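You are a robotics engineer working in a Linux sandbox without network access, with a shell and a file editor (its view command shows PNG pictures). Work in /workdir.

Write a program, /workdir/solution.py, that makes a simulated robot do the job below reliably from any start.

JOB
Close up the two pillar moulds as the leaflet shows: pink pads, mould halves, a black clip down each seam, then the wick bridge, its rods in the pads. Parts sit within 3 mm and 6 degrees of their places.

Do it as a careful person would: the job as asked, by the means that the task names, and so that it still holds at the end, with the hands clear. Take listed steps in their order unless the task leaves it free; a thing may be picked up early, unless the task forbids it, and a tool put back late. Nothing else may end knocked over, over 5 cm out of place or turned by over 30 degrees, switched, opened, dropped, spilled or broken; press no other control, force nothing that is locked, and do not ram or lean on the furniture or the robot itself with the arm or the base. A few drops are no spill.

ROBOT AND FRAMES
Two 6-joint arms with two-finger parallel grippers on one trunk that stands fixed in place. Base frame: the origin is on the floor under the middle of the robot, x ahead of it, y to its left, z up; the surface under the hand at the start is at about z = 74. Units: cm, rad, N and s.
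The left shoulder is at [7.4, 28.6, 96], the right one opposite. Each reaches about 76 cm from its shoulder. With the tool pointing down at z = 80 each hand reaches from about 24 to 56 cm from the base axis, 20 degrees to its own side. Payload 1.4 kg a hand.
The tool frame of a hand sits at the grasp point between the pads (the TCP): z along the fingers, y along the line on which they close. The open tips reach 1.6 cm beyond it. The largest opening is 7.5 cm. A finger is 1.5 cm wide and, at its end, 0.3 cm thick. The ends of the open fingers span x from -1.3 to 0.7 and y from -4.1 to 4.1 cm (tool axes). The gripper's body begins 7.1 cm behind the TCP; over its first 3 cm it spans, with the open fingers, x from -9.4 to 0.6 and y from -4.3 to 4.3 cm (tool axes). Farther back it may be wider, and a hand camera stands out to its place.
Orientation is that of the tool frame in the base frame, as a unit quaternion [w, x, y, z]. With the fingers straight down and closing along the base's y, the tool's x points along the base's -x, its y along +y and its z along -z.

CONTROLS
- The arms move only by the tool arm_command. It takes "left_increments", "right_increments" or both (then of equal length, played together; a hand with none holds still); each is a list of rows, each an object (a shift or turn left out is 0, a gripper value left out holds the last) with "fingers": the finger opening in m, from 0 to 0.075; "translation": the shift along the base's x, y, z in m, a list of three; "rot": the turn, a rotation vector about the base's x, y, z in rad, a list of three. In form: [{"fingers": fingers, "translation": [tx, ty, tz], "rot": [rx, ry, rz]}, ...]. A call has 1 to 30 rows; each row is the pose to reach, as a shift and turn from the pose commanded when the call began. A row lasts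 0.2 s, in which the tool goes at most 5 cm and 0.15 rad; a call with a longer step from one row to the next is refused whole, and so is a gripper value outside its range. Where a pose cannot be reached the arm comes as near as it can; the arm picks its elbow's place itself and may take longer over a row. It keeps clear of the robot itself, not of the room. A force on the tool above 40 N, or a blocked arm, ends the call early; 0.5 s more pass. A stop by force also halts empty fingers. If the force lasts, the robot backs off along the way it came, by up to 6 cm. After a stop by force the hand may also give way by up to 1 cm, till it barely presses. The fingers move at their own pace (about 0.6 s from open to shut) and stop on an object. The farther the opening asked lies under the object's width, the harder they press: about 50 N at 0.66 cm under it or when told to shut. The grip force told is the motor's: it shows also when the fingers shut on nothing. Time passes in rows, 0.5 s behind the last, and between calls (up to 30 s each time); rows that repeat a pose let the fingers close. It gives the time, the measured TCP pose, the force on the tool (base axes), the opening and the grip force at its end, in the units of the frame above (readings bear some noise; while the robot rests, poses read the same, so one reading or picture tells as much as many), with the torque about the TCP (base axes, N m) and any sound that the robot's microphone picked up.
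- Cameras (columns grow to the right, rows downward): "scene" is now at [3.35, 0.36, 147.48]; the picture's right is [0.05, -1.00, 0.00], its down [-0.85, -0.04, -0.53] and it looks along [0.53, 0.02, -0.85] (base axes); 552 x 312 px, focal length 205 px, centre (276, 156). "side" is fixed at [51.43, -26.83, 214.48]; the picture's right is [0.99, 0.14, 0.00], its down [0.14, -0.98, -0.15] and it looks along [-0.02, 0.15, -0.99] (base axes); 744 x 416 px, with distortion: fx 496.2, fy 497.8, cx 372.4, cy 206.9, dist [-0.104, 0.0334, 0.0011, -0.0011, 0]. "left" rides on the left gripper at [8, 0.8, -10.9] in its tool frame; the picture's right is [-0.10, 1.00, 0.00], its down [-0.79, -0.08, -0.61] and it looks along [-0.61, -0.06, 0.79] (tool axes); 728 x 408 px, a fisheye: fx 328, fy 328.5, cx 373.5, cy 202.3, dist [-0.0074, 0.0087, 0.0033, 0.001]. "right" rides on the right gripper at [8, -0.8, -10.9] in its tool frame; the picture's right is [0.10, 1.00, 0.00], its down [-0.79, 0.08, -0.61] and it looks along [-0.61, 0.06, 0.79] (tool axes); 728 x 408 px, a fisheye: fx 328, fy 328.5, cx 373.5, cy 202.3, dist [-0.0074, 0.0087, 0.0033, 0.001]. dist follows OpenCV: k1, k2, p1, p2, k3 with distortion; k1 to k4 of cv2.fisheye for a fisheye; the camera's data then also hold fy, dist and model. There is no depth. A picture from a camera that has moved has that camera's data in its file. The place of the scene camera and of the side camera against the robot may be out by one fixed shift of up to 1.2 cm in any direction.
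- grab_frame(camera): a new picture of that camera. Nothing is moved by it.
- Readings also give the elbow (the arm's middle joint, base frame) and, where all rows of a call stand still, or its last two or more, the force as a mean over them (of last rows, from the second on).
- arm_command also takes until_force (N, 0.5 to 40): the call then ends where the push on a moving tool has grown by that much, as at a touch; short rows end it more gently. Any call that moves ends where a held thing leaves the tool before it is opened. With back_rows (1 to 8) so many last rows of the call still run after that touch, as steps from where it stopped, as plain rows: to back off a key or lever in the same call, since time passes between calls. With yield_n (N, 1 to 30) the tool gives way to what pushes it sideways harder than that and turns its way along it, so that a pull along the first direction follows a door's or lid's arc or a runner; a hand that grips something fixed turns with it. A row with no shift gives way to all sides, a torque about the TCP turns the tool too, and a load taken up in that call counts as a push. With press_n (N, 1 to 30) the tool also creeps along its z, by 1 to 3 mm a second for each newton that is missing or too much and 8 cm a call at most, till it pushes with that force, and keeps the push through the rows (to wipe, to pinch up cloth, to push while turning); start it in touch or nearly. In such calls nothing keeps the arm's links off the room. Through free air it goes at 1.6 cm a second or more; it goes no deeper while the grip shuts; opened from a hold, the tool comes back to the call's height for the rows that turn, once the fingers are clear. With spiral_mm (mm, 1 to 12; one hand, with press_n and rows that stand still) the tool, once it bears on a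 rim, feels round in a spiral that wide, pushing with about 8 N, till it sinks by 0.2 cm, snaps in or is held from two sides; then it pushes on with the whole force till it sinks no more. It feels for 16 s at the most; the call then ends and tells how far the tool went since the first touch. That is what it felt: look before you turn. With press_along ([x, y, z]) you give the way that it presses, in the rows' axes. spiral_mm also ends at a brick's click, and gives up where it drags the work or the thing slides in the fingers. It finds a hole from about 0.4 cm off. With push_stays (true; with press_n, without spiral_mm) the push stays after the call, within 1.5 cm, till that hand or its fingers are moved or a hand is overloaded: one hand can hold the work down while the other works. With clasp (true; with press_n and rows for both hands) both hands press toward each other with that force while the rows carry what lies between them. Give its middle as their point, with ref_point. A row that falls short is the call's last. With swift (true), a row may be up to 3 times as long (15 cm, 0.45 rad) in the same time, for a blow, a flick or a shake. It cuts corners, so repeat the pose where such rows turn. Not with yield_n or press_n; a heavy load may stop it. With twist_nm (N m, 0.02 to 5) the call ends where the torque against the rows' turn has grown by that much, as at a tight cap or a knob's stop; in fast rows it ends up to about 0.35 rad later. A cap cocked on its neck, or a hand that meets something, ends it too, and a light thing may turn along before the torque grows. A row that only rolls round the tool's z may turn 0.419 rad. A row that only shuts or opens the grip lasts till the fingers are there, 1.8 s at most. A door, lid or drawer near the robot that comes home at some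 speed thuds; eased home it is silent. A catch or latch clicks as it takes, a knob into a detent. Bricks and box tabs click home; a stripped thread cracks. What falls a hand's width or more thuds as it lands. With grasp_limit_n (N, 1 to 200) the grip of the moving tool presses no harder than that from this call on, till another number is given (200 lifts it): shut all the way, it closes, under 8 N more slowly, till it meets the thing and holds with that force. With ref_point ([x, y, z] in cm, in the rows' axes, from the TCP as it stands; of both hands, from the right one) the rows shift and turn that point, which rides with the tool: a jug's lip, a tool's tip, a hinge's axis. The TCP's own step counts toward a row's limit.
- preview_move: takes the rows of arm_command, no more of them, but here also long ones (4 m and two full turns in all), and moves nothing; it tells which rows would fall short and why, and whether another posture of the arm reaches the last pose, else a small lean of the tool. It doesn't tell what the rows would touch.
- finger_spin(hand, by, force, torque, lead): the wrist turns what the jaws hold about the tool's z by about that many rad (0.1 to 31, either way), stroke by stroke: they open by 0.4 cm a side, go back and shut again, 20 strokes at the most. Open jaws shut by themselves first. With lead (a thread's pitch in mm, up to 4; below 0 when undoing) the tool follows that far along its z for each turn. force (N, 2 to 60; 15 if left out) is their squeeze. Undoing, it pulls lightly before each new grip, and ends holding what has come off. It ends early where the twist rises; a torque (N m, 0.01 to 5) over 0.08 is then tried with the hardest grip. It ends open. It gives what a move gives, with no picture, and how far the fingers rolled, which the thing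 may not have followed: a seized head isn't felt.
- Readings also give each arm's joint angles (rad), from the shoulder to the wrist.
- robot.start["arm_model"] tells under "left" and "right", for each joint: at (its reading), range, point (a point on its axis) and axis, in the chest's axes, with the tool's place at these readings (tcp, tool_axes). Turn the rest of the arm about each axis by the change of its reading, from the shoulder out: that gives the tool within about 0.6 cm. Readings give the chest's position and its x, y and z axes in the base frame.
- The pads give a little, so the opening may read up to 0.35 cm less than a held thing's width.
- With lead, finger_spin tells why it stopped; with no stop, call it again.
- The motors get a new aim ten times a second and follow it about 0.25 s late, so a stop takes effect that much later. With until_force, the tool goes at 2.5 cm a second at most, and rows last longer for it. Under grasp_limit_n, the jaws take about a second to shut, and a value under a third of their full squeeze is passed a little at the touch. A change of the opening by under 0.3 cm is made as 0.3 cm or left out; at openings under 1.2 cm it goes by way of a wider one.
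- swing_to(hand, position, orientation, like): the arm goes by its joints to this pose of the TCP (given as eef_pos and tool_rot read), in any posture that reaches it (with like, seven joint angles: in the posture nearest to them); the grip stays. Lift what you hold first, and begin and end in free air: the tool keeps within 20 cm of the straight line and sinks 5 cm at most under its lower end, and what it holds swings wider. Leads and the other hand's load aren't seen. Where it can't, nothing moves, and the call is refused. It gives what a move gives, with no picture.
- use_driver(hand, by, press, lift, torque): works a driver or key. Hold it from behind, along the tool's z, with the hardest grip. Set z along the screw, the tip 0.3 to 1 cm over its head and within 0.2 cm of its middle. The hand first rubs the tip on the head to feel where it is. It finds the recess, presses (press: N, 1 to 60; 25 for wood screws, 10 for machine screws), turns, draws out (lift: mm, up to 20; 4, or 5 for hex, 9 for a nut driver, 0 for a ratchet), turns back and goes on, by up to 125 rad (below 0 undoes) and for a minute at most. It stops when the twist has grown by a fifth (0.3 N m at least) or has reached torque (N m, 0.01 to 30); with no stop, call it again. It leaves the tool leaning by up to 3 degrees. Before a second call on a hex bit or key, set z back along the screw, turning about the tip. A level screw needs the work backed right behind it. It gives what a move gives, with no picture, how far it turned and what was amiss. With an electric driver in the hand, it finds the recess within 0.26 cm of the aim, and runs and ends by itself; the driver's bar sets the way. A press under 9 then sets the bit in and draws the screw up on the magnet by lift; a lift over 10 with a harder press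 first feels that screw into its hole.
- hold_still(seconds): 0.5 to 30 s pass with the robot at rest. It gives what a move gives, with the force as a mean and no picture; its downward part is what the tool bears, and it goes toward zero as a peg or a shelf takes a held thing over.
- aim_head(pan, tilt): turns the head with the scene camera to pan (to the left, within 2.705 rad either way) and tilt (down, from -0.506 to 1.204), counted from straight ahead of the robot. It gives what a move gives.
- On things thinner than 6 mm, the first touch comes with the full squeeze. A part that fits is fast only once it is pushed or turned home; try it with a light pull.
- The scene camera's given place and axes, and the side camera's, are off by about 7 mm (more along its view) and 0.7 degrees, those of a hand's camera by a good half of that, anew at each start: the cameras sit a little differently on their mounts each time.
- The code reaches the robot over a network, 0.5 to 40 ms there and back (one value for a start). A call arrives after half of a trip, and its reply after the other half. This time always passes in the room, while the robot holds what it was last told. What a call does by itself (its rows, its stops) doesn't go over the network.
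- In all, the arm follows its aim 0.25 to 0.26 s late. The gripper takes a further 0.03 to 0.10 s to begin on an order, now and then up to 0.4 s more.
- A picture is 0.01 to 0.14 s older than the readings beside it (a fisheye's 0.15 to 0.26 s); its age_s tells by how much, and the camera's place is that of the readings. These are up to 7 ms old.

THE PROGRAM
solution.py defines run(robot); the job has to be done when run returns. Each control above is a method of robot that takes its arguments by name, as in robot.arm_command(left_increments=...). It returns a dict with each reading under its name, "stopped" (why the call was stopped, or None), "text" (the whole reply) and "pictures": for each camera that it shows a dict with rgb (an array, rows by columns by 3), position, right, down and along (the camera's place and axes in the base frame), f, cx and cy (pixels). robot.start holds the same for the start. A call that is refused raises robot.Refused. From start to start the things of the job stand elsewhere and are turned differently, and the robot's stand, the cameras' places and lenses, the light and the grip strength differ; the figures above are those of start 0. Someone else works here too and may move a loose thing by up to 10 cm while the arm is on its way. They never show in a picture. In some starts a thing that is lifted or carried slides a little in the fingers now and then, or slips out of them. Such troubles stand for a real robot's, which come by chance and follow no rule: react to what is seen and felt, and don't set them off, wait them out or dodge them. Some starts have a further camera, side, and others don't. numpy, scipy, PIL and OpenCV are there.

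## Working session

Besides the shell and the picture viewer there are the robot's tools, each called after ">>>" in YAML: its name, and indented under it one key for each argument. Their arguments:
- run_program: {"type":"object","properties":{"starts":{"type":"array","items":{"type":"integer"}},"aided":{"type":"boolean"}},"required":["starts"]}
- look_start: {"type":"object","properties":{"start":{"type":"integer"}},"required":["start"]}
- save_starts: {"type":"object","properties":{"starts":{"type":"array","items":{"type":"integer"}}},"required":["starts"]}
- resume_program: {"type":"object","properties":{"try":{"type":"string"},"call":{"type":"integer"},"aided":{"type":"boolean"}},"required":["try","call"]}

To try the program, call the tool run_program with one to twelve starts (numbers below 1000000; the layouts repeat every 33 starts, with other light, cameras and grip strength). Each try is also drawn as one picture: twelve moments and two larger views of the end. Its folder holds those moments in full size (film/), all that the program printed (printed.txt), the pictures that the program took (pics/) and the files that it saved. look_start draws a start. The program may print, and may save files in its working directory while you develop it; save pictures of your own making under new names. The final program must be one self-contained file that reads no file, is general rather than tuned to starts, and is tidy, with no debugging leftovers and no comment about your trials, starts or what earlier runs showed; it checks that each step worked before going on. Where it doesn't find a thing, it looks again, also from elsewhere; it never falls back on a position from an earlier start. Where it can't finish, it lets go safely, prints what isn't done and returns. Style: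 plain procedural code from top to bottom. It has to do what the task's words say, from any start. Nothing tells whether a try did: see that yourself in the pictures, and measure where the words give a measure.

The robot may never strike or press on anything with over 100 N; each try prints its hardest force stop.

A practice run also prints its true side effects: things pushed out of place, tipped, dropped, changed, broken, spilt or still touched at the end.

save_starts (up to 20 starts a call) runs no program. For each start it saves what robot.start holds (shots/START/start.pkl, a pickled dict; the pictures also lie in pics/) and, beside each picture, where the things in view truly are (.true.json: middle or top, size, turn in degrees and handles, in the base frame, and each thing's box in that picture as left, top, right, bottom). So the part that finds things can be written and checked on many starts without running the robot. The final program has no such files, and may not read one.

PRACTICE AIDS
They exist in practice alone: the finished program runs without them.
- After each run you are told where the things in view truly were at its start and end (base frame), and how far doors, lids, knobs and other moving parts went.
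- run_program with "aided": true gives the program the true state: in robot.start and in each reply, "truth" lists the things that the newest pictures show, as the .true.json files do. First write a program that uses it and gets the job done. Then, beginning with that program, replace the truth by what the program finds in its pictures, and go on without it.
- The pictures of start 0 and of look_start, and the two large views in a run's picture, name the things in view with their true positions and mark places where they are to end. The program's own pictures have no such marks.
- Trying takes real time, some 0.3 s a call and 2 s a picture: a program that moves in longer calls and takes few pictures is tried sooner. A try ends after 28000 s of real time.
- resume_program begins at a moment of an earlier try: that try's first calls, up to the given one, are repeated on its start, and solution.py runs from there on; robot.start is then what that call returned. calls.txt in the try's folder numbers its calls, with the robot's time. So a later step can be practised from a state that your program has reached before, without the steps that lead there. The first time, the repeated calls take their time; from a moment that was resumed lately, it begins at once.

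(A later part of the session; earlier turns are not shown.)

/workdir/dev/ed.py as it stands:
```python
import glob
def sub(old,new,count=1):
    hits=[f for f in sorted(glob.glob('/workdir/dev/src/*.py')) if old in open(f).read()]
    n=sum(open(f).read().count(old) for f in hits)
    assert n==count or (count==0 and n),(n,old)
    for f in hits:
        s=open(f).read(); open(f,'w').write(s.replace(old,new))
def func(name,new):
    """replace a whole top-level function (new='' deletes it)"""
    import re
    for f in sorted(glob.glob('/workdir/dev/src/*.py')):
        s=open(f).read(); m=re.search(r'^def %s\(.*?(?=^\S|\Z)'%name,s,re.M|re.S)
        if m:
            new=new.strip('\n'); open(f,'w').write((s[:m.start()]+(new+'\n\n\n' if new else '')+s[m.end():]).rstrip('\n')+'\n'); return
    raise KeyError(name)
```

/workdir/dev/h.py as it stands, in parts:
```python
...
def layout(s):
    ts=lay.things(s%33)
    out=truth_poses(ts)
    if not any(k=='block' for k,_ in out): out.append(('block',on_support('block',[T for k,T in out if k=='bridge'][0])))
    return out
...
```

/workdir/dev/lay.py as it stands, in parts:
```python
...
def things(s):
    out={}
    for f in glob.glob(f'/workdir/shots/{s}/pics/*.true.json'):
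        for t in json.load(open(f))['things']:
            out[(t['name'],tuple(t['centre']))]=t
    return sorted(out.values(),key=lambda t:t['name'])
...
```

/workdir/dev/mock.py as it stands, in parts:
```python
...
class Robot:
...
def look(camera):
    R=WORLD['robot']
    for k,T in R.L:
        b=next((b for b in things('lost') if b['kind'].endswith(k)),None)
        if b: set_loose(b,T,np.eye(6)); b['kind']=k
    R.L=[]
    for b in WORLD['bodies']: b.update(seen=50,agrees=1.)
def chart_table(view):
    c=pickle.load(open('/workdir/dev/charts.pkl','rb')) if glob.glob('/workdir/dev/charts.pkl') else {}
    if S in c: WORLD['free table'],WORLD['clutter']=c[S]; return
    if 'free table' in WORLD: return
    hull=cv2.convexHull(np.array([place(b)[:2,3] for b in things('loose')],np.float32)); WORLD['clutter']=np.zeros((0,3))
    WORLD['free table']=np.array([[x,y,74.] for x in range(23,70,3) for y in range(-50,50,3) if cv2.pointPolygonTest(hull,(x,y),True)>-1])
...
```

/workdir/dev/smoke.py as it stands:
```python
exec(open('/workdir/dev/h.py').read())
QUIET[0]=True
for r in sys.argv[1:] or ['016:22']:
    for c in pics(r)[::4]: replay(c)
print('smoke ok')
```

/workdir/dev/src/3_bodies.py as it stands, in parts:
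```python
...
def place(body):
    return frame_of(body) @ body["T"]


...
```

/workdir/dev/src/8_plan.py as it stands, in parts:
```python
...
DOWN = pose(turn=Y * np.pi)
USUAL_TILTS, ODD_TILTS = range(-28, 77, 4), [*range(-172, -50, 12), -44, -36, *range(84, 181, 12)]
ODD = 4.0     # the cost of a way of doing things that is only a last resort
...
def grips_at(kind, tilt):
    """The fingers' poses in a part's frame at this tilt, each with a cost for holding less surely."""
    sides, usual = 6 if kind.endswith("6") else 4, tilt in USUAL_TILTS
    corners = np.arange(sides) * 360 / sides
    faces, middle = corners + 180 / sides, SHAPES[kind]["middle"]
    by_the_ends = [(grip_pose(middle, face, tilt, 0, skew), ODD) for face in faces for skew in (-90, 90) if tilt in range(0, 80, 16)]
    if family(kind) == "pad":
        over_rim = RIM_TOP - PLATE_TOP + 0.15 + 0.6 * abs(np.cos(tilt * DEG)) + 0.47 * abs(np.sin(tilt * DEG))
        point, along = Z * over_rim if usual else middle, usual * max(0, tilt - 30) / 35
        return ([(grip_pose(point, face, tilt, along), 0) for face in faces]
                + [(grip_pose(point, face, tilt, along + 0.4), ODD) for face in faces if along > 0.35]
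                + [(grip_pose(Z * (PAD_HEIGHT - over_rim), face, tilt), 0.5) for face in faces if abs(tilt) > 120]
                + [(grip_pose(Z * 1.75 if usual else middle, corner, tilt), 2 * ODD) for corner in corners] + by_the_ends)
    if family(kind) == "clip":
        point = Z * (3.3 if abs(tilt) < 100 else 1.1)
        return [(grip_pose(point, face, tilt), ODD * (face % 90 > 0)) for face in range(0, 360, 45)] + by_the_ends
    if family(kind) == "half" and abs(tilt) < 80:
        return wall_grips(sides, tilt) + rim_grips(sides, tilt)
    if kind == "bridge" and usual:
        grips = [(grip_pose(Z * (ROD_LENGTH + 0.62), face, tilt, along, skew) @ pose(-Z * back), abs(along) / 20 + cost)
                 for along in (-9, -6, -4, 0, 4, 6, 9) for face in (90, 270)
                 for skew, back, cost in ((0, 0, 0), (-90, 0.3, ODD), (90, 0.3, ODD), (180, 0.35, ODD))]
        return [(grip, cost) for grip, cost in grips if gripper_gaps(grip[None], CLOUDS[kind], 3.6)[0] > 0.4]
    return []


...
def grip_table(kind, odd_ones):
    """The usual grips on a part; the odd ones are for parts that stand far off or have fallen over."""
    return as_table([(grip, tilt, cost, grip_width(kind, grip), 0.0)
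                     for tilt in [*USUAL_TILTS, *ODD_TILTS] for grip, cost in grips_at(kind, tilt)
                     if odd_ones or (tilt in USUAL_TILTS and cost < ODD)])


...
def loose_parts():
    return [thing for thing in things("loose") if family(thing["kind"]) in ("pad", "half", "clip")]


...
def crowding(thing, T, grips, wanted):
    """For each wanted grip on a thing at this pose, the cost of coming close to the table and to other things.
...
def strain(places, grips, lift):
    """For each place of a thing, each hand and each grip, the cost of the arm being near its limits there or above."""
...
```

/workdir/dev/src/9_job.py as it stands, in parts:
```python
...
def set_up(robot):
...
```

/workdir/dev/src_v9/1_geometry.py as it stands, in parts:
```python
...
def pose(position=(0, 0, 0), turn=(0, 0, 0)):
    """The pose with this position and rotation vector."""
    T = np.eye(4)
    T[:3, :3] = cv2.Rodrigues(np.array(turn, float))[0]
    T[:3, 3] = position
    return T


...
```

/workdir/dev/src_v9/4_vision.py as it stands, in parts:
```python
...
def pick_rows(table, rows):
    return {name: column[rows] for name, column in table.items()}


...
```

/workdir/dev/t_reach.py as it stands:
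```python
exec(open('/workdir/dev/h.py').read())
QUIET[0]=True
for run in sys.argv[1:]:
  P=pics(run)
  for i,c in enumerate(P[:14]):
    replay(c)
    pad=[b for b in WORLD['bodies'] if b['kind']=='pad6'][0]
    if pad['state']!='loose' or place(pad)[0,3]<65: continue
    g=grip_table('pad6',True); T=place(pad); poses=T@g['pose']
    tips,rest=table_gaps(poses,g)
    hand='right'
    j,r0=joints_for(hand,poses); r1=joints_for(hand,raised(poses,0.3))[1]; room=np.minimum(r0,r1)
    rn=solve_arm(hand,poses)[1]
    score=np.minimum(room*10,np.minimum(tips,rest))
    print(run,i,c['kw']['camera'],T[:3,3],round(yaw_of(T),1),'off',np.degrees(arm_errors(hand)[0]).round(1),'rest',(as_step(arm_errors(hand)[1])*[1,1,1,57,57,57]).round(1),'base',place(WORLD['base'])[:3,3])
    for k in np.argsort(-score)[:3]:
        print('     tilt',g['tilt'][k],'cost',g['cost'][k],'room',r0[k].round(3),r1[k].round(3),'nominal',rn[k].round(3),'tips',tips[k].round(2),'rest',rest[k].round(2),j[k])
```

```bash
cd /workdir/dev; cat src/6_track.py
```

```text
# ---------------------------------------------------------------- keeping track from picture to picture

UNREST, SEAT_PLAY = spread(0.02, 0.002, 0.01, 0.2), spread(0.07, 0.03, 0.7, 1.2)
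# A camera's error has a steady part, a part due to offsets in the joints' readings, and a rest that changes as they move.
HAND_ERRORS = spread(0.7, 0.7, 1, 1), spread(0.6 * DEG, 0.6 * DEG, 2.5, 2.5), spread(0.35, 0.35, 0.9, 0.9)
HEAD_ERRORS = spread(0.6, 0.6, 1.7, 1.7), np.eye(6), spread(0.08, 0.08, 0.23, 0.23)
ALONG_PADS = np.outer(*[[2.5, 1, 2.5, 1, 2.5, 1]] * 2)     # widens a held thing's play in the ways that it can slide


def allow_for_motion(eye, joints, effects, unrest=0.0):
    """Carry a camera's error over to these joints, whose offsets have these effects on it."""
    kept = np.exp(-np.linalg.norm(joints - eye["joints"]) / 0.6 - unrest)
    causes = [eye, eye["steady"], eye["offsets"]]
    blend = np.c_[kept * np.eye(6), (1 - kept) * np.eye(6), effects - kept * eye["effects"]]
    mix = np.eye(len(WORLD["cov"]))
    mix[np.ix_(rows_of([eye]), rows_of(causes))] = blend
    WORLD["cov"] = mix @ WORLD["cov"] @ mix.T
    loosen(eye, (1 - kept ** 2) * eye["unsteady"])
    error = blend @ np.concatenate([as_step(cause["T"]) for cause in causes])
    eye.update(T=pose(error[:3], error[3:]), joints=joints, effects=effects)


def fit_all(view, shown, expected):
    """Fit the edges of the shown bodies together. Returns the covariance that results."""
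    for reaches in ((12, 8, 5), (4, 3, 2)):
        marks = visible_marks(view, shown)
        cov = fine_fit(view, marks, WORLD["bodies"], expected, WORLD["cov"], reaches)
    grade(view, marks, shown)
    return cov


def doubtful(body):
    return body["seen"] >= 12 and body["agrees"] < 0.5


def forget(thing):
    """Count a thing as lost. If a part is lost at the same spot again, it may be lying down."""
    middle = middle_of(thing)
    relocate(thing, place(thing), np.eye(6))
    thing.update(state="lost", seat=None, slot=np.zeros(6), kind="unread clip" if thing["kind"] == "clip" else thing["kind"])
    thing["fell"] |= any(kind == thing["kind"] and np.linalg.norm(spot - middle) < 4 for kind, spot in WORLD["refuted"])
    WORLD["refuted"].append((thing["kind"], middle))


def plainly_gone(view, thing):
    near = view["eye"] is WORLD["eyes"]["scene"] or pixels_per_cm(view, middle_of(thing)) > 8
    return thing["agrees"] < 0.35 and near and share_in_view(view, thing) > 0.5


def find_nearby(view, thing):
    """Try to fit a loose thing that is not quite where it was thought to be. Tells whether that worked."""
    T, seen, agreed, kept = thing["T"], thing["seen"], thing["agrees"], WORLD["cov"].copy()
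    flat = abs(on_support(thing["kind"], T)[2, 3] - T[2, 3]) < 0.2
    lever = T[:3, 3] - middle_of(thing)
    leeway = spread(0.6, 0.02, 0.1, 8, lever) if flat else spread(0.4, 0.4, 7, 4, lever)
    loosen(thing, leeway)
    rough_fit(view, visible_marks(view, [thing]), thing)
    try_pose(view, thing, thing["T"], leeway / 4)
    TRACE("nearby", thing["kind"], thing["number"], thing["state"], seen, round(agreed, 2), thing["seen"], round(thing["agrees"], 2), np.round(apart(T, thing["T"]), 2))
    if thing["seen"] > max(15, 0.6 * seen) and thing["agrees"] > max(0.65, agreed + 0.2):
        return True
    WORLD["cov"] = kept
    thing.update(T=T, seen=seen, agrees=agreed)
    return False


def follow_slide(view, thing, slides, turns, leeway):
    """See whether a held or just seated thing matches the picture clearly better when slid down or turned so far."""
    T, first, grades = thing["T"], thing["first rest"], {name: thing[name] for name in ("seen", "agrees", "creases")}
    starts = [pose(-slide * frame_of(thing)[2, :3]) @ first for slide in slides]
    starts += [turned_about(first, PINCH, turn) for turn in turns]
    matches = [(match_of(thing) + 0.1, T, grades)]
    for start in starts if grades["agrees"] < 0.92 else ():
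        score, slid = try_pose(view, thing, start, leeway * thing["play"])
        enough = thing["seen"] >= 15 and thing["seen"] * thing["agrees"] > 0.77 * grades["seen"] * grades["agrees"]
        if enough and thing["agrees"] > grades["agrees"] + 0.06:
            matches.append((score, slid, {name: thing[name] for name in grades}))
    score, slid, grades = max(matches, key=lambda match: match[0])
    thing.update(T=slid, **grades)
    if slid is not T:
        TRACE("slid", thing["kind"], round(matches[0][0] - 0.1, 2), round(score, 2), thing["seen"], (step_between(thing["rest"], slid) * np.repeat([10, 1 / DEG], 3)).round(1))
        thing["rest"] = slid


def track(view):
    """Bring all poses in line with a picture, and forget loose things that are plainly not where they were."""
    eye, expected = view["eye"], [body["T"] for body in WORLD["bodies"]]
    in_hand = [body for body in solids() if rides_on(body, eye)][-1:]
    shown = [body for body in solids() if body["kind"] != "fingers" and body["state"] != "held"] + in_hand
    shown += [thing for thing in things("held") if thing["offered"] and not rides_on(thing, eye)]
    marks = visible_marks(view, shown)
    for body in [eye] + in_hand:
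        rough_fit(view, marks, body)
    cov = fit_all(view, shown, expected)
    misfits = [body for body in shown if doubtful(body) and body["state"] != "fixed"]
    if misfits:
        sound = [body for body in shown if not any(body is misfit for misfit in misfits)]
        fit_all(view, sound, expected)
        for thing in (thing for thing in misfits if thing["state"] == "loose"):
            if find_nearby(view, thing):
                sound.append(thing)
            elif plainly_gone(view, thing):
                TRACE("forget", thing["kind"], thing["number"])
                forget(thing)
            expected[thing["number"]] = thing["T"]
        cov = fit_all(view, sound, expected)
    WORLD["cov"] = cov
    for thing in things("held"):
        if rides_on(thing, eye) or thing["offered"]:
            may_droop = thing["kind"] == "bridge" or thing["fell"]
            caught_askew = family(thing["kind"]) == "half" and thing["parent"]["opening"] > WALL + 0.05
            turns = [axis * angle * DEG for axis, likely in ((Y, may_droop), (Z, caught_askew)) if likely
                     for angle in (-10, -5, 5, 10)]
            follow_slide(view, thing, (0, 0.3, 0.6, 0.9), turns, ALONG_PADS)


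def probe_light(view, points):
    """The brightness at those rows of points that the picture shows; nothing if they look too close together."""
    pixels = project(view, points)
    across, along = pixels[0, -1] - pixels[0, 0], pixels[-1, 0] - pixels[0, 0]
    rows = unhidden(view, points.reshape(-1, 3), 0.15).reshape(len(points), -1).all(1)
    if rows.sum() < 4 or abs(np.linalg.det([across, along])) < 6 * np.linalg.norm([across, along], axis=1).max():
        return None
    return np.log(sample(view["linear"], pixels[rows]).sum(2) + 0.003) / 2


def end_contrasts(view, thing):
    """How much the brightness varies over the middle of a part's top and of its foot; nan for an end that isn't seen."""
    top = 2 * shape_of(thing)["middle"][2]
    end = np.array([[[x, y, top] for y in np.linspace(-0.65, 0.65, 5)] for x in np.linspace(-0.65, 0.65, 5)])
    lights = [probe_light(view, apply(place(thing) @ flip, end)) for flip in (np.eye(4), upended(thing["kind"]))]
    return np.array([np.nan if light is None else np.ptp(light) for light in lights])


def read_pad(view, pad):
    """Tell which way up a fallen pad is by the hole in its top."""
    top, foot = end_contrasts(view, pad)
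    TRACE("hole", top, foot)
    if top < 0.35 or foot > 0.45:
        pad["T"] = pad["T"] @ upended(pad["kind"])


def read_clip(view, clip):
    """Weigh which side of a clip has the slot, a black stripe down its middle, and which of its ends is closed."""
    side = np.array([[[-0.97, y, z] for y in (-0.68, -0.15, 0.15, 0.68)] for z in np.linspace(1.5, 3.7, 7)])
    quarters, T, votes = [pose(turn=Z * turn * np.pi / 2) for turn in range(4)], place(clip), np.zeros(6)
    steep = abs(unit(camera_of(view)[:3, 3] - middle_of(clip)) @ T[:3, 2]) > 0.87
    for number, quarter in enumerate(quarters):
        light = probe_light(view, apply(T @ quarter, side))
        if light is not None:
            stripe = np.median(light[:, [0, 3]].min(1) - light[:, 1:3].min(1))
            votes[number] = 2 * (stripe > 0.5) - (np.median(np.ptp(light[:, 1:3], axis=1)) + abs(stripe) < 0.25 and not steep)
    if clip["fell"]:
        contrasts = end_contrasts(view, clip)
        votes[4:] = 1.0 * (contrasts > 0.7) - (contrasts < 0.4)
    TRACE("stripe", clip["number"], votes, clip["slot"])
    slot = clip["slot"] = np.clip(clip["slot"] + votes, -1, 3)
    second, first = np.argsort(slot[:4])[-2:]
    if slot[first] > slot[second] and (slot[4] != slot[5] or not clip["fell"]):
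        turn = quarters[first] @ (upended("clip") if slot[4] > slot[5] else np.eye(4))
        clip.update(kind="clip", T=clip["T"] @ turn, slot=np.array([slot[first], -1, -1, -1, -1, 0]))
    else:
        clip["kind"] = "unread clip"


def square_up(view, clip):
    """A clip looks much the same in other turns about its length; keep the one that matches best."""
    T = clip["T"]
    matches = [(match_of(clip) + 0.05, T)]
    matches += [try_pose(view, clip, T @ pose(turn=Z * turn * DEG), spread(0.2, 0.02, 0.1, 8)) for turn in (-30, 30, 45)]
    clip["T"] = max(matches, key=lambda match: match[0])[1]
    grade(view, visible_marks(view, [clip]), [clip])
    if apart(T, clip["T"])[1] > 15 * DEG:
        TRACE("squared", clip["number"], [round(match[0], 2) for match in matches])
        loosen(clip, spread(0.1, 0, 0, 4))
        clip.update(kind="unread clip", slot=np.zeros(6))


def check_still_seated(thing):
    """Forget a seated part when two pictures that show the base well, and should show the part, do not."""
    if thing["seen"] > 12 * min(shape_of(thing)["radius"], 6) and WORLD["base"]["agrees"] > 0.6:
        thing["strikes"] += 1
    if thing["seen"] > 12 and thing["agrees"] > 0.25:
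        thing["strikes"] = 0
    if thing["strikes"] > 1:
        TRACE("unseated", thing["seat"])
        thing.update(fell=True, strikes=0)
        forget(thing)


def reconsider(view, thing):
    """Look for a loose thing that matches only so-so as if it were lost, and take a clearly better pose for it."""
    T, grades = thing["T"], {name: thing[name] for name in ("seen", "agrees", "creases")}
    thing["state"] = "lost"
    score, other = best_match(view, thing)
    thing["state"] = "loose"
    match = try_pose(view, thing, other, spread(0.1, 0.03, 0.1, 1))[0]
    distance, angle = apart(T, other)
    TRACE("reconsider", thing["kind"], thing["number"], grades["seen"], round(match_of(grades), 2), thing["seen"], round(match, 2), round(score, 2), round(distance, 1), round(angle / DEG))
    if score > CLEAR_MATCH and match > match_of(grades) + 0.1 and distance < 15:
        relocate(thing, other, spread(1.5, 0.03, 0.1, 8))
    else:
        thing.update(T=T, **grades)


def given_pose(picture):
    return pose_from_axes(*(picture[name] for name in ("position", "right", "down", "along")))


def take_in(camera, picture):
    """Learn what a picture tells."""
    eye = WORLD["eyes"][camera]
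    eye["reading"] = given_pose(picture) @ inverse(eye["mount"])
    allow_for_motion(eye, eye["joints"], eye["effects"], 0.05)
    for thing in things("loose"):
        loosen(thing, UNREST)
    for thing in things("held", "seated", "stored"):
        relocate(thing, frame_of(thing) @ thing["rest"], thing["play"], thing["parent"])
    view = make_view(picture, eye)
    track(view)
    if search(view):
        track(view)
    for clip in things("loose"):
        if clip["kind"].endswith("clip") and clip["seen"] > 25:
            if clip["agrees"] < 0.88 and abs(clip["T"][2, 2]) > 0.9:
                square_up(view, clip)
            if clip["agrees"] > 0.7:
                read_clip(view, clip)
    for thing in things("loose") if camera in SIDE else ():
        if thing["fell"]:
            if family(thing["kind"]) == "pad" and match_of(thing) > 0.7 and pixels_per_cm(view, middle_of(thing)) > 9:
                read_pad(view, thing)
        elif family(thing["kind"]) in ("pad", "half") and thing["seen"] > 40 and thing["agrees"] < 0.88:
            reconsider(view, thing)
    for thing in things("seated"):
        check_still_seated(thing)
    return view


def look(camera):
    return take_in(camera, WORLD["robot"].grab_frame(camera=camera)["pictures"][camera])
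```

>>> save_starts:
  starts: [991,1024,1057,1090,1123,1156,1189,1222,1255,1288,1321,1354,1387,1420,1453,1486]

```text
shots/991: start.pkl, pics/000_scene.true.json, pics/000_right.true.json, pics/000_left.true.json, pics/000_side.true.json
shots/1024: start.pkl, pics/000_scene.true.json, pics/000_right.true.json, pics/000_left.true.json, pics/000_side.true.json
shots/1057: start.pkl, pics/000_scene.true.json, pics/000_right.true.json, pics/000_left.true.json, pics/000_side.true.json
shots/1090: start.pkl, pics/000_scene.true.json, pics/000_right.true.json, pics/000_left.true.json, pics/000_side.true.json
shots/1123: start.pkl, pics/000_scene.true.json, pics/000_right.true.json, pics/000_left.true.json, pics/000_side.true.json
shots/1156: start.pkl, pics/000_scene.true.json, pics/000_right.true.json, pics/000_left.true.json, pics/000_side.true.json
shots/1189: start.pkl, pics/000_scene.true.json, pics/000_right.true.json, pics/000_left.true.json, pics/000_side.true.json
shots/1222: start.pkl, pics/000_scene.true.json, pics/000_right.true.json, pics/000_left.true.json, pics/000_side.true.json
shots/1255: start.pkl, pics/000_scene.true.json, pics/000_right.true.json, pics/000_left.true.json, pics/000_side.true.json
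shots/1288: start.pkl, pics/000_scene.true.json, pics/000_right.true.json, pics/000_left.true.json, pics/000_side.true.json
shots/1321: start.pkl, pics/000_scene.true.json, pics/000_right.true.json, pics/000_left.true.json, pics/000_side.true.json
shots/1354: start.pkl, pics/000_scene.true.json, pics/000_right.true.json, pics/000_left.true.json, pics/000_side.true.json
shots/1387: start.pkl, pics/000_scene.true.json, pics/000_right.true.json, pics/000_left.true.json, pics/000_side.true.json
shots/1420: start.pkl, pics/000_scene.true.json, pics/000_right.true.json, pics/000_left.true.json, pics/000_side.true.json
shots/1453: start.pkl, pics/000_scene.true.json, pics/000_right.true.json, pics/000_left.true.json, pics/000_side.true.json
shots/1486: start.pkl, pics/000_scene.true.json, pics/000_right.true.json, pics/000_left.true.json, pics/000_side.true.json
```

```bash
cd /workdir/dev; sed -n 1,60p src/2_shapes.py; cat lay.py | head -30; cat mock.py | head -120
```

```text
# ---------------------------------------------------------------- shapes of the parts

TEAL, ORANGE, PINK, WOOD, DARK, UNMODELLED, BACKGROUND = range(7)
PLATE_TOP, LEDGE, RIM_TOP = 1.0, 1.6, 2.4
PAD_HEIGHT, HALF_HEIGHT, CLIP_HEIGHT, CLIP_CAP, ROD_LENGTH = 2.5, 9.0, 4.4, 0.4, 9.0
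WALL, FLANGE_END, CLIP_OUT = 0.3, 4.7, 4.8
SOCKET_X = {6: -6.8, 4: 6.8}     # the moulds go by their number of sides
APOTHEM = {6: 2.2, 4: 2.0}
MOULD_COLOUR = {6: TEAL, 4: ORANGE}
BLOCK_TOP, BRIDGE_IN_BLOCK = 4.0, 0.6
# Sections of a finger from its root to its tip: z, back x, front x, thickness.
FINGER = np.array([[-7.1, -7.0, 0.9, 2.35], [-5.28, -5.7, 0.88, 2.15], [-1.2, -2.6, 0.65, 0.72],
                   [0.0, -1.6, 0.72, 0.46], [1.6, -0.25, 0.69, 0.16]])


def half_ring(sides, apothem, gap=0.0):
    """Corners of the y > gap half of a regular polygon, from +x round to -x."""
    angles = np.arange(sides // 2 + 1) * 2 * np.pi / sides
    corners = apothem / np.cos(np.pi / sides) * np.c_[np.cos(angles), np.sin(angles)]
    corners[0] += (corners[1] - corners[0]) * gap / corners[1, 1]
    corners[-1] = corners[0] * [-1, 1]
    return corners


def swept(rails, ends=True):
    """Quads between neighbouring rails, each rail being a flat line and its height."""
    grid = np.array([np.c_[line, np.full(len(line), z)] for line, z in rails])
    quads = [[a[i], a[i + 1], b[i + 1], b[i]]
             for a, b in zip(grid, np.roll(grid, -1, 0)) for i in range(grid.shape[1] - 1)]
    return np.array(quads + ([grid[:, 0], grid[::-1, -1]] if ends else []))


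def wall(outer, inner, bottom, top, ends=True):
    return swept([(outer, bottom), (outer, top), (inner, top), (inner, bottom)], ends)


def box(x0, x1, y0, y1, z0, z1):
    return wall([[x1, y0], [x1, y1]], [[x0, y0], [x0, y1]], z0, z1)


def with_twin(quads):
    return np.r_[quads, quads * [-1, -1, 1]]


def face_normals(quads):
    return unit(np.cross(quads[:, 2] - quads[:, 0], quads[:, 3] - quads[:, 1]))


def edge_marks(quads, colours):
    """Points along the sharp edges of a shape, with the direction and number of each one's edge."""
    normals, edges, marks = face_normals(quads), {}, [np.zeros((0, 7))]
    for face in np.flatnonzero(colours != UNMODELLED):
        corners = [tuple(corner) for corner in np.round(quads[face], 3)]
        for ends in zip(corners, corners[1:] + corners[:1]):
            edges.setdefault(tuple(sorted(ends)), []).append(face)
    for number, (ends, faces) in enumerate(edges.items()):
        start, end = np.array(ends)
        length = np.linalg.norm(end - start)
        if length > 0.35 and (len(faces) == 1 or normals[faces[0]] @ normals[faces[1]] < 0.9):
            count, along = max(1, int((length - 0.2) / 0.25)), (end - start) / length
import json,glob,pickle,numpy as np
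def things(s):
    out={}
    for f in glob.glob(f'/workdir/shots/{s}/pics/*.true.json'):
        for t in json.load(open(f))['things']:
            out[(t['name'],tuple(t['centre']))]=t
    return sorted(out.values(),key=lambda t:t['name'])
if __name__=='__main__':
  for s in range(40):
    d=pickle.load(open(f'/workdir/shots/{s}/start.pkl','rb'))
    print('==',s,d['left_eef_pos'],d['right_eef_pos'],d['head pan, tilt'],d['chest position'],'side',d['pictures']['side']['position'] if 'side' in d['pictures'] else None)
    print('   ','; '.join(f"{t['name'].replace('six-sided','6').replace('square','4').replace('mould ','').replace('floor ','').replace('seam ','').replace('pillar ','')} {t['centre'][0]:.0f},{t['centre'][1]:.0f} {t['yaw']:.0f}" for t in things(s)))
"""kinematic mock with perfect sight: mock.py [-v] layouts"""
exec(open('/workdir/dev/h.py').read())
VERB='-v' in sys.argv; LOG=[]
def TRACE(*a):
    if VERB and a[0] not in('  miss','closed','pressed'): print(*a)
    if a[0]=='plan' and (a[2]!='held' or a[5]): LOG.append(f"{a[1].split()[-1][0]+a[1][-1]}{a[3][0].upper()}{a[5]}"+('*' if a[7]>=1 else '')+(f'({a[9]:.0f})' if a[9]>5 else '')+('>' if a[-1] is not None else ''))
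    if a[0]=='set aside': LOG.append('ASIDE')
    if a[0]=='SETBACK': LOG.append(f'!!{a[1]}')
START=pickle.load(open('/workdir/shots/0/start.pkl','rb'))
GC=surface_points(gripper_shape(2)['quads'],2.)
class Robot:
    class Refused(Exception): pass
    def __init__(s,L):
        s.T={h:pose(START[h+'_eef_pos'],Rotation.from_quat(np.roll(START[h+'_tool_rot'],-1)).as_rotvec()) for h in SIDE}
        s.w={h:7.5 for h in SIDE}; s.start={**START,**s.reply()}; s.L=L; s.t=0; s.warn={}; s.n=0
    def reply(s):
        r={'stopped':None,'head pan, tilt':[0,1]}
        for h in SIDE: r.update({h+'_eef_pos':s.stop(h,s.T[h])[:3,3],h+'_tool_rot':np.roll(Rotation.from_matrix(s.T[h][:3,:3]).as_quat(),1),h+'_gripper_width':s.w[h],h+'_wrist_force':[0,0,0],h+'_joint angles':np.zeros(7)})
        return r
    def stop(s,h,T):
        th=held_by(h) if WORLD.get('robot') is s else None
        if not th: return T
        P=T@th['T']; floor=74.
        if th['kind']=='bridge': floor=74.6
        for k,seat in SEATS.values():
            q=place(WORLD['base'])@seat
            if k==th['kind'] and np.linalg.norm(q[:2,3]-P[:2,3])<1: floor=q[2,3]
        return raised(T,max(0,floor-P[2,3])) if P[2,2]>.9 else T
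    def aim_head(s,**k): return s.reply()
    def bad(s,k,v):
        k=f'{k}@{len(LOG)}'; s.warn[k]=min(s.warn.get(k,9),round(float(v),2))
    def arm_command(s,**k):
        (key,rows),=k.items(); h=key.split('_')[0]; T0=s.T[h]; prev=T0; Ts=[]
        assert len(rows)<=30
        for r in rows:
            T=nudged(T0,np.r_[np.array(r['translation'])*100,r['rot']]); d,a=apart(prev,T); prev=T; Ts.append(s.stop(h,T))
            assert d<5 and a<.15,(d,a)
            if 'fingers' in r:
                assert 0<=r['fingers']<=.075
                b=min((b for b in solids() if family(b['kind']) in STRAIGHT_LIFT),key=lambda b:np.linalg.norm(apply(place(b),CLOUDS[b['kind']])-apply(T,PINCH),axis=1).min())
                s.w[h]=r['fingers']*100 or grip_width(b['kind'],inverse(place(b))@T)
        Ts=np.array(Ts); s.T[h]=prev; s.t+=.2*len(rows)+.7; s.n+=1
        room=solve_arm(h,Ts)[1].min()
        if room<-.027: s.bad('reach',room)
        th=held_by(h)
        for b in solids():
            if b['kind'] in CLOUDS and b is not th:
                P=apply(place(b),CLOUDS[b['kind']]); g=gripper_gaps(Ts,P,s.w[h]).min() if s.w[h]>0 else 1
                if g<-.3:
                    s.bad('hit '+b['kind'],g)
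                    if VERB:
                        import traceback; G=gripper_gaps(Ts,P,s.w[h]); T=Ts[G.argmin()]; p=P[np.argmin([gripper_gaps(T[None],q[None],s.w[h])[0] for q in P])]
                        print('HIT',b['kind'],[f.name for f in traceback.extract_stack()[4:-2]],G.round(1),'tool',apply(inverse(T),p),'w',s.w[h],'at',p)
                if th and len(rows)>12 and apart(T0,prev)[0]>7:
                    from scipy.spatial import cKDTree
                    g=cKDTree(P).query(np.concatenate([apply(T@th['T'],CLOUDS[th['kind']]) for T in Ts[3:]]))[0].min()
                    if g<.6: s.bad('load '+b['kind'],g)
        low=min(lowest_point(h,T) for T in Ts)-TABLE
        o=[x for x in SIDE if x!=h][0]; g=gripper_gaps(Ts,apply(s.T[o],GC),s.w[h]).min()
        if g<2: s.bad('hands',g)
        if low<-.45: s.bad('table',low)
        return s.reply()
def look(camera):
    R=WORLD['robot']
    for k,T in R.L:
        b=next((b for b in things('lost') if b['kind'].endswith(k)),None)
        if b: set_loose(b,T,np.eye(6)); b['kind']=k
    R.L=[]
    for b in WORLD['bodies']: b.update(seen=50,agrees=1.)
def chart_table(view):
    c=pickle.load(open('/workdir/dev/charts.pkl','rb')) if glob.glob('/workdir/dev/charts.pkl') else {}
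    if S in c: WORLD['free table'],WORLD['clutter']=c[S]; return
    if 'free table' in WORLD: return
    hull=cv2.convexHull(np.array([place(b)[:2,3] for b in things('loose')],np.float32)); WORLD['clutter']=np.zeros((0,3))
    WORLD['free table']=np.array([[x,y,74.] for x in range(23,70,3) for y in range(-50,50,3) if cv2.pointPolygonTest(hull,(x,y),True)>-1])
def follow_slide(*a): pass
def stray_spots(*a): return []
import io,contextlib
if __name__=='__main__':
  for S in ([int(a) for a in sys.argv[1:] if a[0]!='-'] or range(33)):
    R=Robot(layout(S)); LOG.clear(); t=time.time(); out=io.StringIO()
    with contextlib.redirect_stdout(sys.stdout if VERB else out): run(R)
    print(S,' '.join(LOG[:24]),out.getvalue().split('\n')[-2:][0][:8],R.warn or '',f'{R.t:.0f}s cpu{time.time()-t:.0f}',flush=True)
```

```bash
cd /workdir/dev; python - <<'E'
import lay,pickle,numpy as np
for s in [1,34]+list(range(991,1487,33)):
    ts=lay.things(s); d=pickle.load(open(f'/workdir/shots/{s}/start.pkl','rb'))
    p=[t for t in ts if t['name']=='six-sided floor pad']; b=[t for t in ts if 'base' in t['name']]; h=[t['centre'][:2] for t in ts if t['name']=='six-sided mould half']
    br=[t['centre'][:2] for t in ts if 'bridge' in t['name']]
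    print(s,d['chest position'],[(t['centre'][:2],t['yaw'],round(np.hypot(t['centre'][0]-6,t['centre'][1]+30),1)) for t in p],[(t['centre'][:2],t['yaw']) for t in b],h,br)
E
```

```text
1 [0.0, -0.01, 96.0] [([72.2, -5.3], 3.0, np.float64(70.7))] [([54.4, -20.5], -135.0)] [[56.7, 0.7], [76.5, -14.1]] [[75.2, 11.9]]
34 [-0.0, 0.01, 96.01] [([72.2, -5.3], 3.0, np.float64(70.7))] [([54.4, -20.5], -135.0)] [[56.7, 0.7], [76.5, -14.1]] [[75.2, 11.9]]
991 [0.01, 0.01, 96.01] [([72.2, -5.3], 3.0, np.float64(70.7))] [([54.4, -20.5], -135.0)] [[56.7, 0.7], [76.5, -14.1]] [[75.2, 11.9]]
1024 [-0.02, -0.01, 96.02] [([72.2, -5.3], 3.0, np.float64(70.7))] [([54.4, -20.5], -135.0)] [[56.7, 0.7], [76.5, -14.1]] [[75.2, 11.9]]
1057 [-0.01, 0.01, 95.99] [([72.2, -5.3], 3.0, np.float64(70.7))] [([54.4, -20.5], -135.0)] [[56.7, 0.7], [76.5, -14.1]] [[75.2, 11.9]]
1090 [0.0, -0.0, 96.0] [([72.2, -5.3], 3.0, np.float64(70.7))] [([54.4, -20.5], -135.0)] [[56.7, 0.7], [76.5, -14.1]] [[75.2, 11.9]]
1123 [0.0, 0.01, 96.0] [([72.2, -5.3], 3.0, np.float64(70.7))] [([54.4, -20.5], -135.0)] [[56.7, 0.7], [76.5, -14.1]] [[75.2, 11.9]]
1156 [-0.01, 0.02, 96.01] [([72.2, -5.3], 3.0, np.float64(70.7))] [([54.4, -20.5], -135.0)] [[56.7, 0.7], [76.5, -14.1]] [[75.2, 11.9]]
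1189 [0.01, -0.01, 96.02] [([72.2, -5.3], 3.0, np.float64(70.7))] [([54.4, -20.5], -135.0)] [[56.7, 0.7], [76.5, -14.1]] [[75.2, 11.9]]
1222 [0.01, -0.01, 96.0] [([72.2, -5.3], 3.0, np.float64(70.7))] [([54.4, -20.5], -135.0)] [[56.7, 0.7], [76.5, -14.1]] [[75.2, 11.9]]
1255 [-0.01, 0.0, 96.02] [([72.2, -5.3], 3.0, np.float64(70.7))] [([54.4, -20.5], -135.0)] [[56.7, 0.7], [76.5, -14.1]] [[75.2, 11.9]]
1288 [-0.02, -0.01, 96.0] [([72.2, -5.3], 3.0, np.float64(70.7))] [([54.4, -20.5], -135.0)] [[56.7, 0.7], [76.5, -14.1]] [[75.2, 11.9]]
1321 [0.01, -0.0, 96.01] [([72.2, -5.3], 3.0, np.float64(70.7))] [([54.4, -20.5], -135.0)] [[56.7, 0.7], [76.5, -14.1]] [[75.2, 11.9]]
1354 [-0.02, -0.0, 96.01] [([72.2, -5.3], 3.0, np.float64(70.7))] [([54.4, -20.5], -135.0)] [[56.7, 0.7], [76.5, -14.1]] [[75.2, 11.9]]
1387 [0.01, 0.0, 95.98] [([72.2, -5.3], 3.0, np.float64(70.7))] [([54.4, -20.5], -135.0)] [[56.7, 0.7], [76.5, -14.1]] [[75.2, 11.9]]
1420 [-0.0, -0.0, 95.99] [([72.2, -5.3], 3.0, np.float64(70.7))] [([54.4, -20.5], -135.0)] [[56.7, 0.7], [76.5, -14.1]] [[75.2, 11.9]]
1453 [0.0, -0.01, 96.02] [([72.2, -5.3], 3.0, np.float64(70.7))] [([54.4, -20.5], -135.0)] [[56.7, 0.7], [76.5, -14.1]] [[75.2, 11.9]]
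1486 [-0.0, -0.0, 96.0] [([72.2, -5.3], 3.0, np.float64(70.7))] [([54.4, -20.5], -135.0)] [[56.7, 0.7], [76.5, -14.1]] [[75.2, 11.9]]
```

```bash
cd /workdir/dev; export OMP_NUM_THREADS=1; python - <<'E'
from ed import *
sub('USUAL_TILTS, ODD_TILTS = range(-28, 77, 4), [*range(-172, -50, 12), -44, -36, *range(84, 181, 12)]',
    'USUAL_TILTS, ODD_TILTS = range(-28, 77, 4), [*range(-172, -50, 12), -44, -36, *range(54, 77, 4), *range(84, 181, 12)]')
sub('sides, usual = 6 if kind.endswith("6") else 4, tilt in USUAL_TILTS','sides, usual = 6 if kind.endswith("6") else 4, USUAL_TILTS[0] <= tilt <= USUAL_TILTS[-1]')
E
python t_reach.py 027:133 | head -20
cat > t_margin.py <<'E'
import sys; A=sys.argv[1:]; sys.argv=sys.argv[:1]
__name__='x'; exec(open('/workdir/dev/mock.py').read())
for S in map(int,A):
    R=Robot(layout(S)); set_up(R); look('scene'); chart_table(None)
    parts=loose_parts()+things('stored'); out=[]
    for p in parts:
        g=grip_table(p['kind'],True); lift=0.3+3.5*(p['state']=='stored'); T=place(p)
        ok=np.isfinite(crowding(p,T,g,np.ones(len(g['cost']),bool)))
        g=pick_rows(g,np.flatnonzero(ok))
        dirs=[np.array([np.cos(a),np.sin(a),0]) for a in np.arange(8)*np.pi/4]
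        m=None
        for r in (4,3,2.5,2,1.5,1,0.5,0):
            good=np.isfinite(strain([pose(d*r)@T for d in dirs],g,lift)).any((1,2))
            if good.all(): m=r; break
        if m!=4: out.append((p['kind'],T[:2,3].round(),m))
    print(S,out,flush=True)
E
(python t_margin.py $(seq 0 16) > /tmp/a.txt &  python t_margin.py $(seq 17 32) > /tmp/b.txt; wait; cat /tmp/a.txt /tmp/b.txt)
```

```text
027:133 0 scene [73.35 -5.79 74.  ] 59.0 off [0. 0. 0. 0. 0. 0.] rest [ 0.  0. -0.  0.  0.  0.] base [ 55.42 -21.09  74.  ]
     tilt 58 cost 4.0 room 0.023 0.024 nominal 0.023 tips 1.43 rest 0.12 [0.43 1.45 0.57 0.15 0.37 0.25]
     tilt 58 cost 0.0 room 0.005 0.006 nominal 0.005 tips 1.43 rest 0.12 [0.42 1.5  0.47 0.2  0.37 0.25]
     tilt 56 cost 4.0 room -0.007 -0.007 nominal -0.007 tips 1.43 rest 0.69 [0.42 1.54 0.37 0.3  0.36 0.26]
027:133 1 right [73.37 -5.85 74.02] 3.1 off [ 0.2 -0.3 -0.1 -2.7  1.2 -2.2] rest [ 0.2  0.1 -0.5 -1.1 -0.5 -0.3] base [ 55.49 -20.98  74.  ]
     tilt 58 cost 4.0 room 0.009 0.009 nominal 0.045 tips 1.44 rest 0.13 [0.41 1.5  0.5  0.23 0.3  0.24]
     tilt 58 cost 0.0 room -0.01 -0.009 nominal 0.027 tips 1.44 rest 0.13 [0.4  1.58 0.33 0.32 0.29 0.24]
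     tilt 56 cost 4.0 room -0.022 -0.022 nominal 0.015 tips 1.44 rest 0.71 [0.4  1.61 0.24 0.41 0.29 0.25]
027:133 2 right [73.38 -5.93 74.02] 3.2 off [ 0.3 -0.3 -0.1 -2.9  1.6 -2.2] rest [ 0.   0.  -0.4 -0.  -0.  -0.2] base [ 55.51 -21.04  73.99]
     tilt 58 cost 4.0 room 0.032 0.032 nominal 0.048 tips 1.44 rest 0.14 [0.4  1.45 0.61 0.16 0.27 0.23]
     tilt 58 cost 0.0 room 0.013 0.014 nominal 0.029 tips 1.44 rest 0.14 [0.4  1.49 0.52 0.21 0.27 0.23]
     tilt 56 cost 4.0 room 0.001 0.002 nominal 0.017 tips 1.44 rest 0.71 [0.4  1.51 0.45 0.29 0.26 0.24]
027:133 3 right [73.48 -5.93 74.  ] 3.1 off [ 0.4 -0.3 -0.1 -3.1  1.8 -2.2] rest [ 0.2  0.3 -0.2 -0.1 -0.4 -0.4] base [ 55.6  -21.05  73.99]
     tilt 58 cost 4.0 room 0.03 0.03 nominal 0.042 tips 1.43 rest 0.12 [0.4  1.44 0.6  0.18 0.26 0.24]
     tilt 58 cost 0.0 room 0.011 0.012 nominal 0.024 tips 1.43 rest 0.12 [0.39 1.49 0.51 0.23 0.26 0.24]
     tilt 56 cost 4.0 room -0.002 -0.001 nominal 0.011 tips 1.43 rest 0.69 [0.39 1.52 0.43 0.32 0.25 0.25]
027:133 4 right [73.49 -5.93 74.01] 3.0 off [ 0.4 -0.2 -0.1 -3.1  1.8 -2.2] rest [ 0.2  0.3 -0.2 -0.  -0.5 -0.3] base [ 55.6  -21.06  73.99]
     tilt 58 cost 4.0 room 0.026 0.027 nominal 0.041 tips 1.43 rest 0.12 [0.4  1.45 0.59 0.19 0.26 0.24]
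     tilt 58 cost 0.0 room 0.008 0.008 nominal 0.023 tips 1.43 rest 0.12 [0.39 1.5  0.49 0.24 0.26 0.24]
     tilt 56 cost 4.0 room -0.005 -0.005 nominal 0.011 tips 1.43 rest 0.69 [0.39 1.53 0.39 0.34 0.25 0.25]
0 []
1 [('pad6', array([72., -5.]), 1.5)]
2 []
3 []
4 []
5 []
6 []
7 [('pad4', array([ 73., -14.]), 2)]
8 []
9 []
10 []
11 []
12 []
13 []
14 []
15 []
16 []
17 []
18 []
19 []
20 []
21 []
22 []
23 []
24 []
25 []
26 []
27 []
28 []
29 []
30 []
31 []
32 []
```

```bash
cd /workdir; ls runs/027_start31 runs/027_start31/film; cat runs/027_start31/printed.txt; tail -12 runs/027_start31/trace.txt | cut -c1-200; cd dev; export OMP_NUM_THREADS=1; python smoke.py; python mock.py 1 7
```

```text
runs/027_start31:
calls.pkl
calls.txt
film
film.png
pics
printed.txt
solution.py
trace.txt

runs/027_start31/film:
00_0s.png
01_35s.png
02_59s.png
03_92s.png
04_128s.png
05_212s.png
06_267s.png
07_390s.png
08_543s.png
09_709s.png
10_789s.png
11_861s.png
rear six-sided half: FORCED drop of half6
rear six-sided half: the part slipped out of the fingers
Both moulds are closed up.
[506 p209 t826] closed 1.5
[509 p210 t830] JOB wick bridge
[509 p210 t830] plan bridge held left tilt 0 extra 0.0 cost 1.04 direct 1.04 pick 0.0 seat 0.74 None
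[513 p212 t837]   miss [-0.   0.   9.8] [-1.3 -2.1  0.9] [-0.3 -0.1 -0.1]
[515 p213 t840]   miss [-0.  0.  5.] [-1.2 -0.  -0.8] [-0.1  0.3  0.1]
[517 p214 t843]   miss [-0.   0.   2.3] [0.  1.2 1.4] [ 0.6 -0.2  0.1]
[519 p215 t846] pressed 0 [ 1.5 -0.3  6.2] [ 0.2 -0.3 -0. ]
[521 p216 t848]   miss [0.  0.  0.5] [ 0.1 -0.4  1. ] [-0.1 -0.2  0.2]
[523 p217 t851] pressed 0.0 [ 1.6 -0.1  0.2] [-0.1 -0.3 -0.1]
[527 p218 t856] seated bridge 0 [ 0.1  0.   0.1 -0.3 -0.5  0. ] 107 0.93
[529 p219 t861] 
[529 p219 t861] END cpu 116.00203082300001
smoke ok
1 p6R56(12)> ASIDE h6R36> p6R56(8)> p6R28 p4R4 ASIDE h6R64*(6)> h6R24 h4R4 h6R8> h6R24 h4R28> h4R8 cpR0> cpR20 cpR12 cpR40 cpR0> cpR4 beL76(8)> beR20 Both mou  600s cpu17
7 p6L52(5) p4R48(7)> h6R44> h6L44 h4R16 h6R24 h4R8 cpR16 cpR8 cpR0> cpR36 cpR20 beL32 Both mou  447s cpu9
```

```bash
cd /workdir/dev; grep -n "ODD_TILTS =" src/8_plan.py; grep -n "sides, usual" src/8_plan.py; cp -r src src_v10; python build.py final; cp ../solution.py final_v10.py; grep -n "TRACE\|traceback\|open(" ../solution.py | head
```

```text
4:USUAL_TILTS, ODD_TILTS = range(-28, 77, 4), [*range(-172, -50, 12), -44, -36, *range(54, 77, 4), *range(84, 181, 12)]
57:    sides, usual = 6 if kind.endswith("6") else 4, USUAL_TILTS[0] <= tilt <= USUAL_TILTS[-1]
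2182 lines
```

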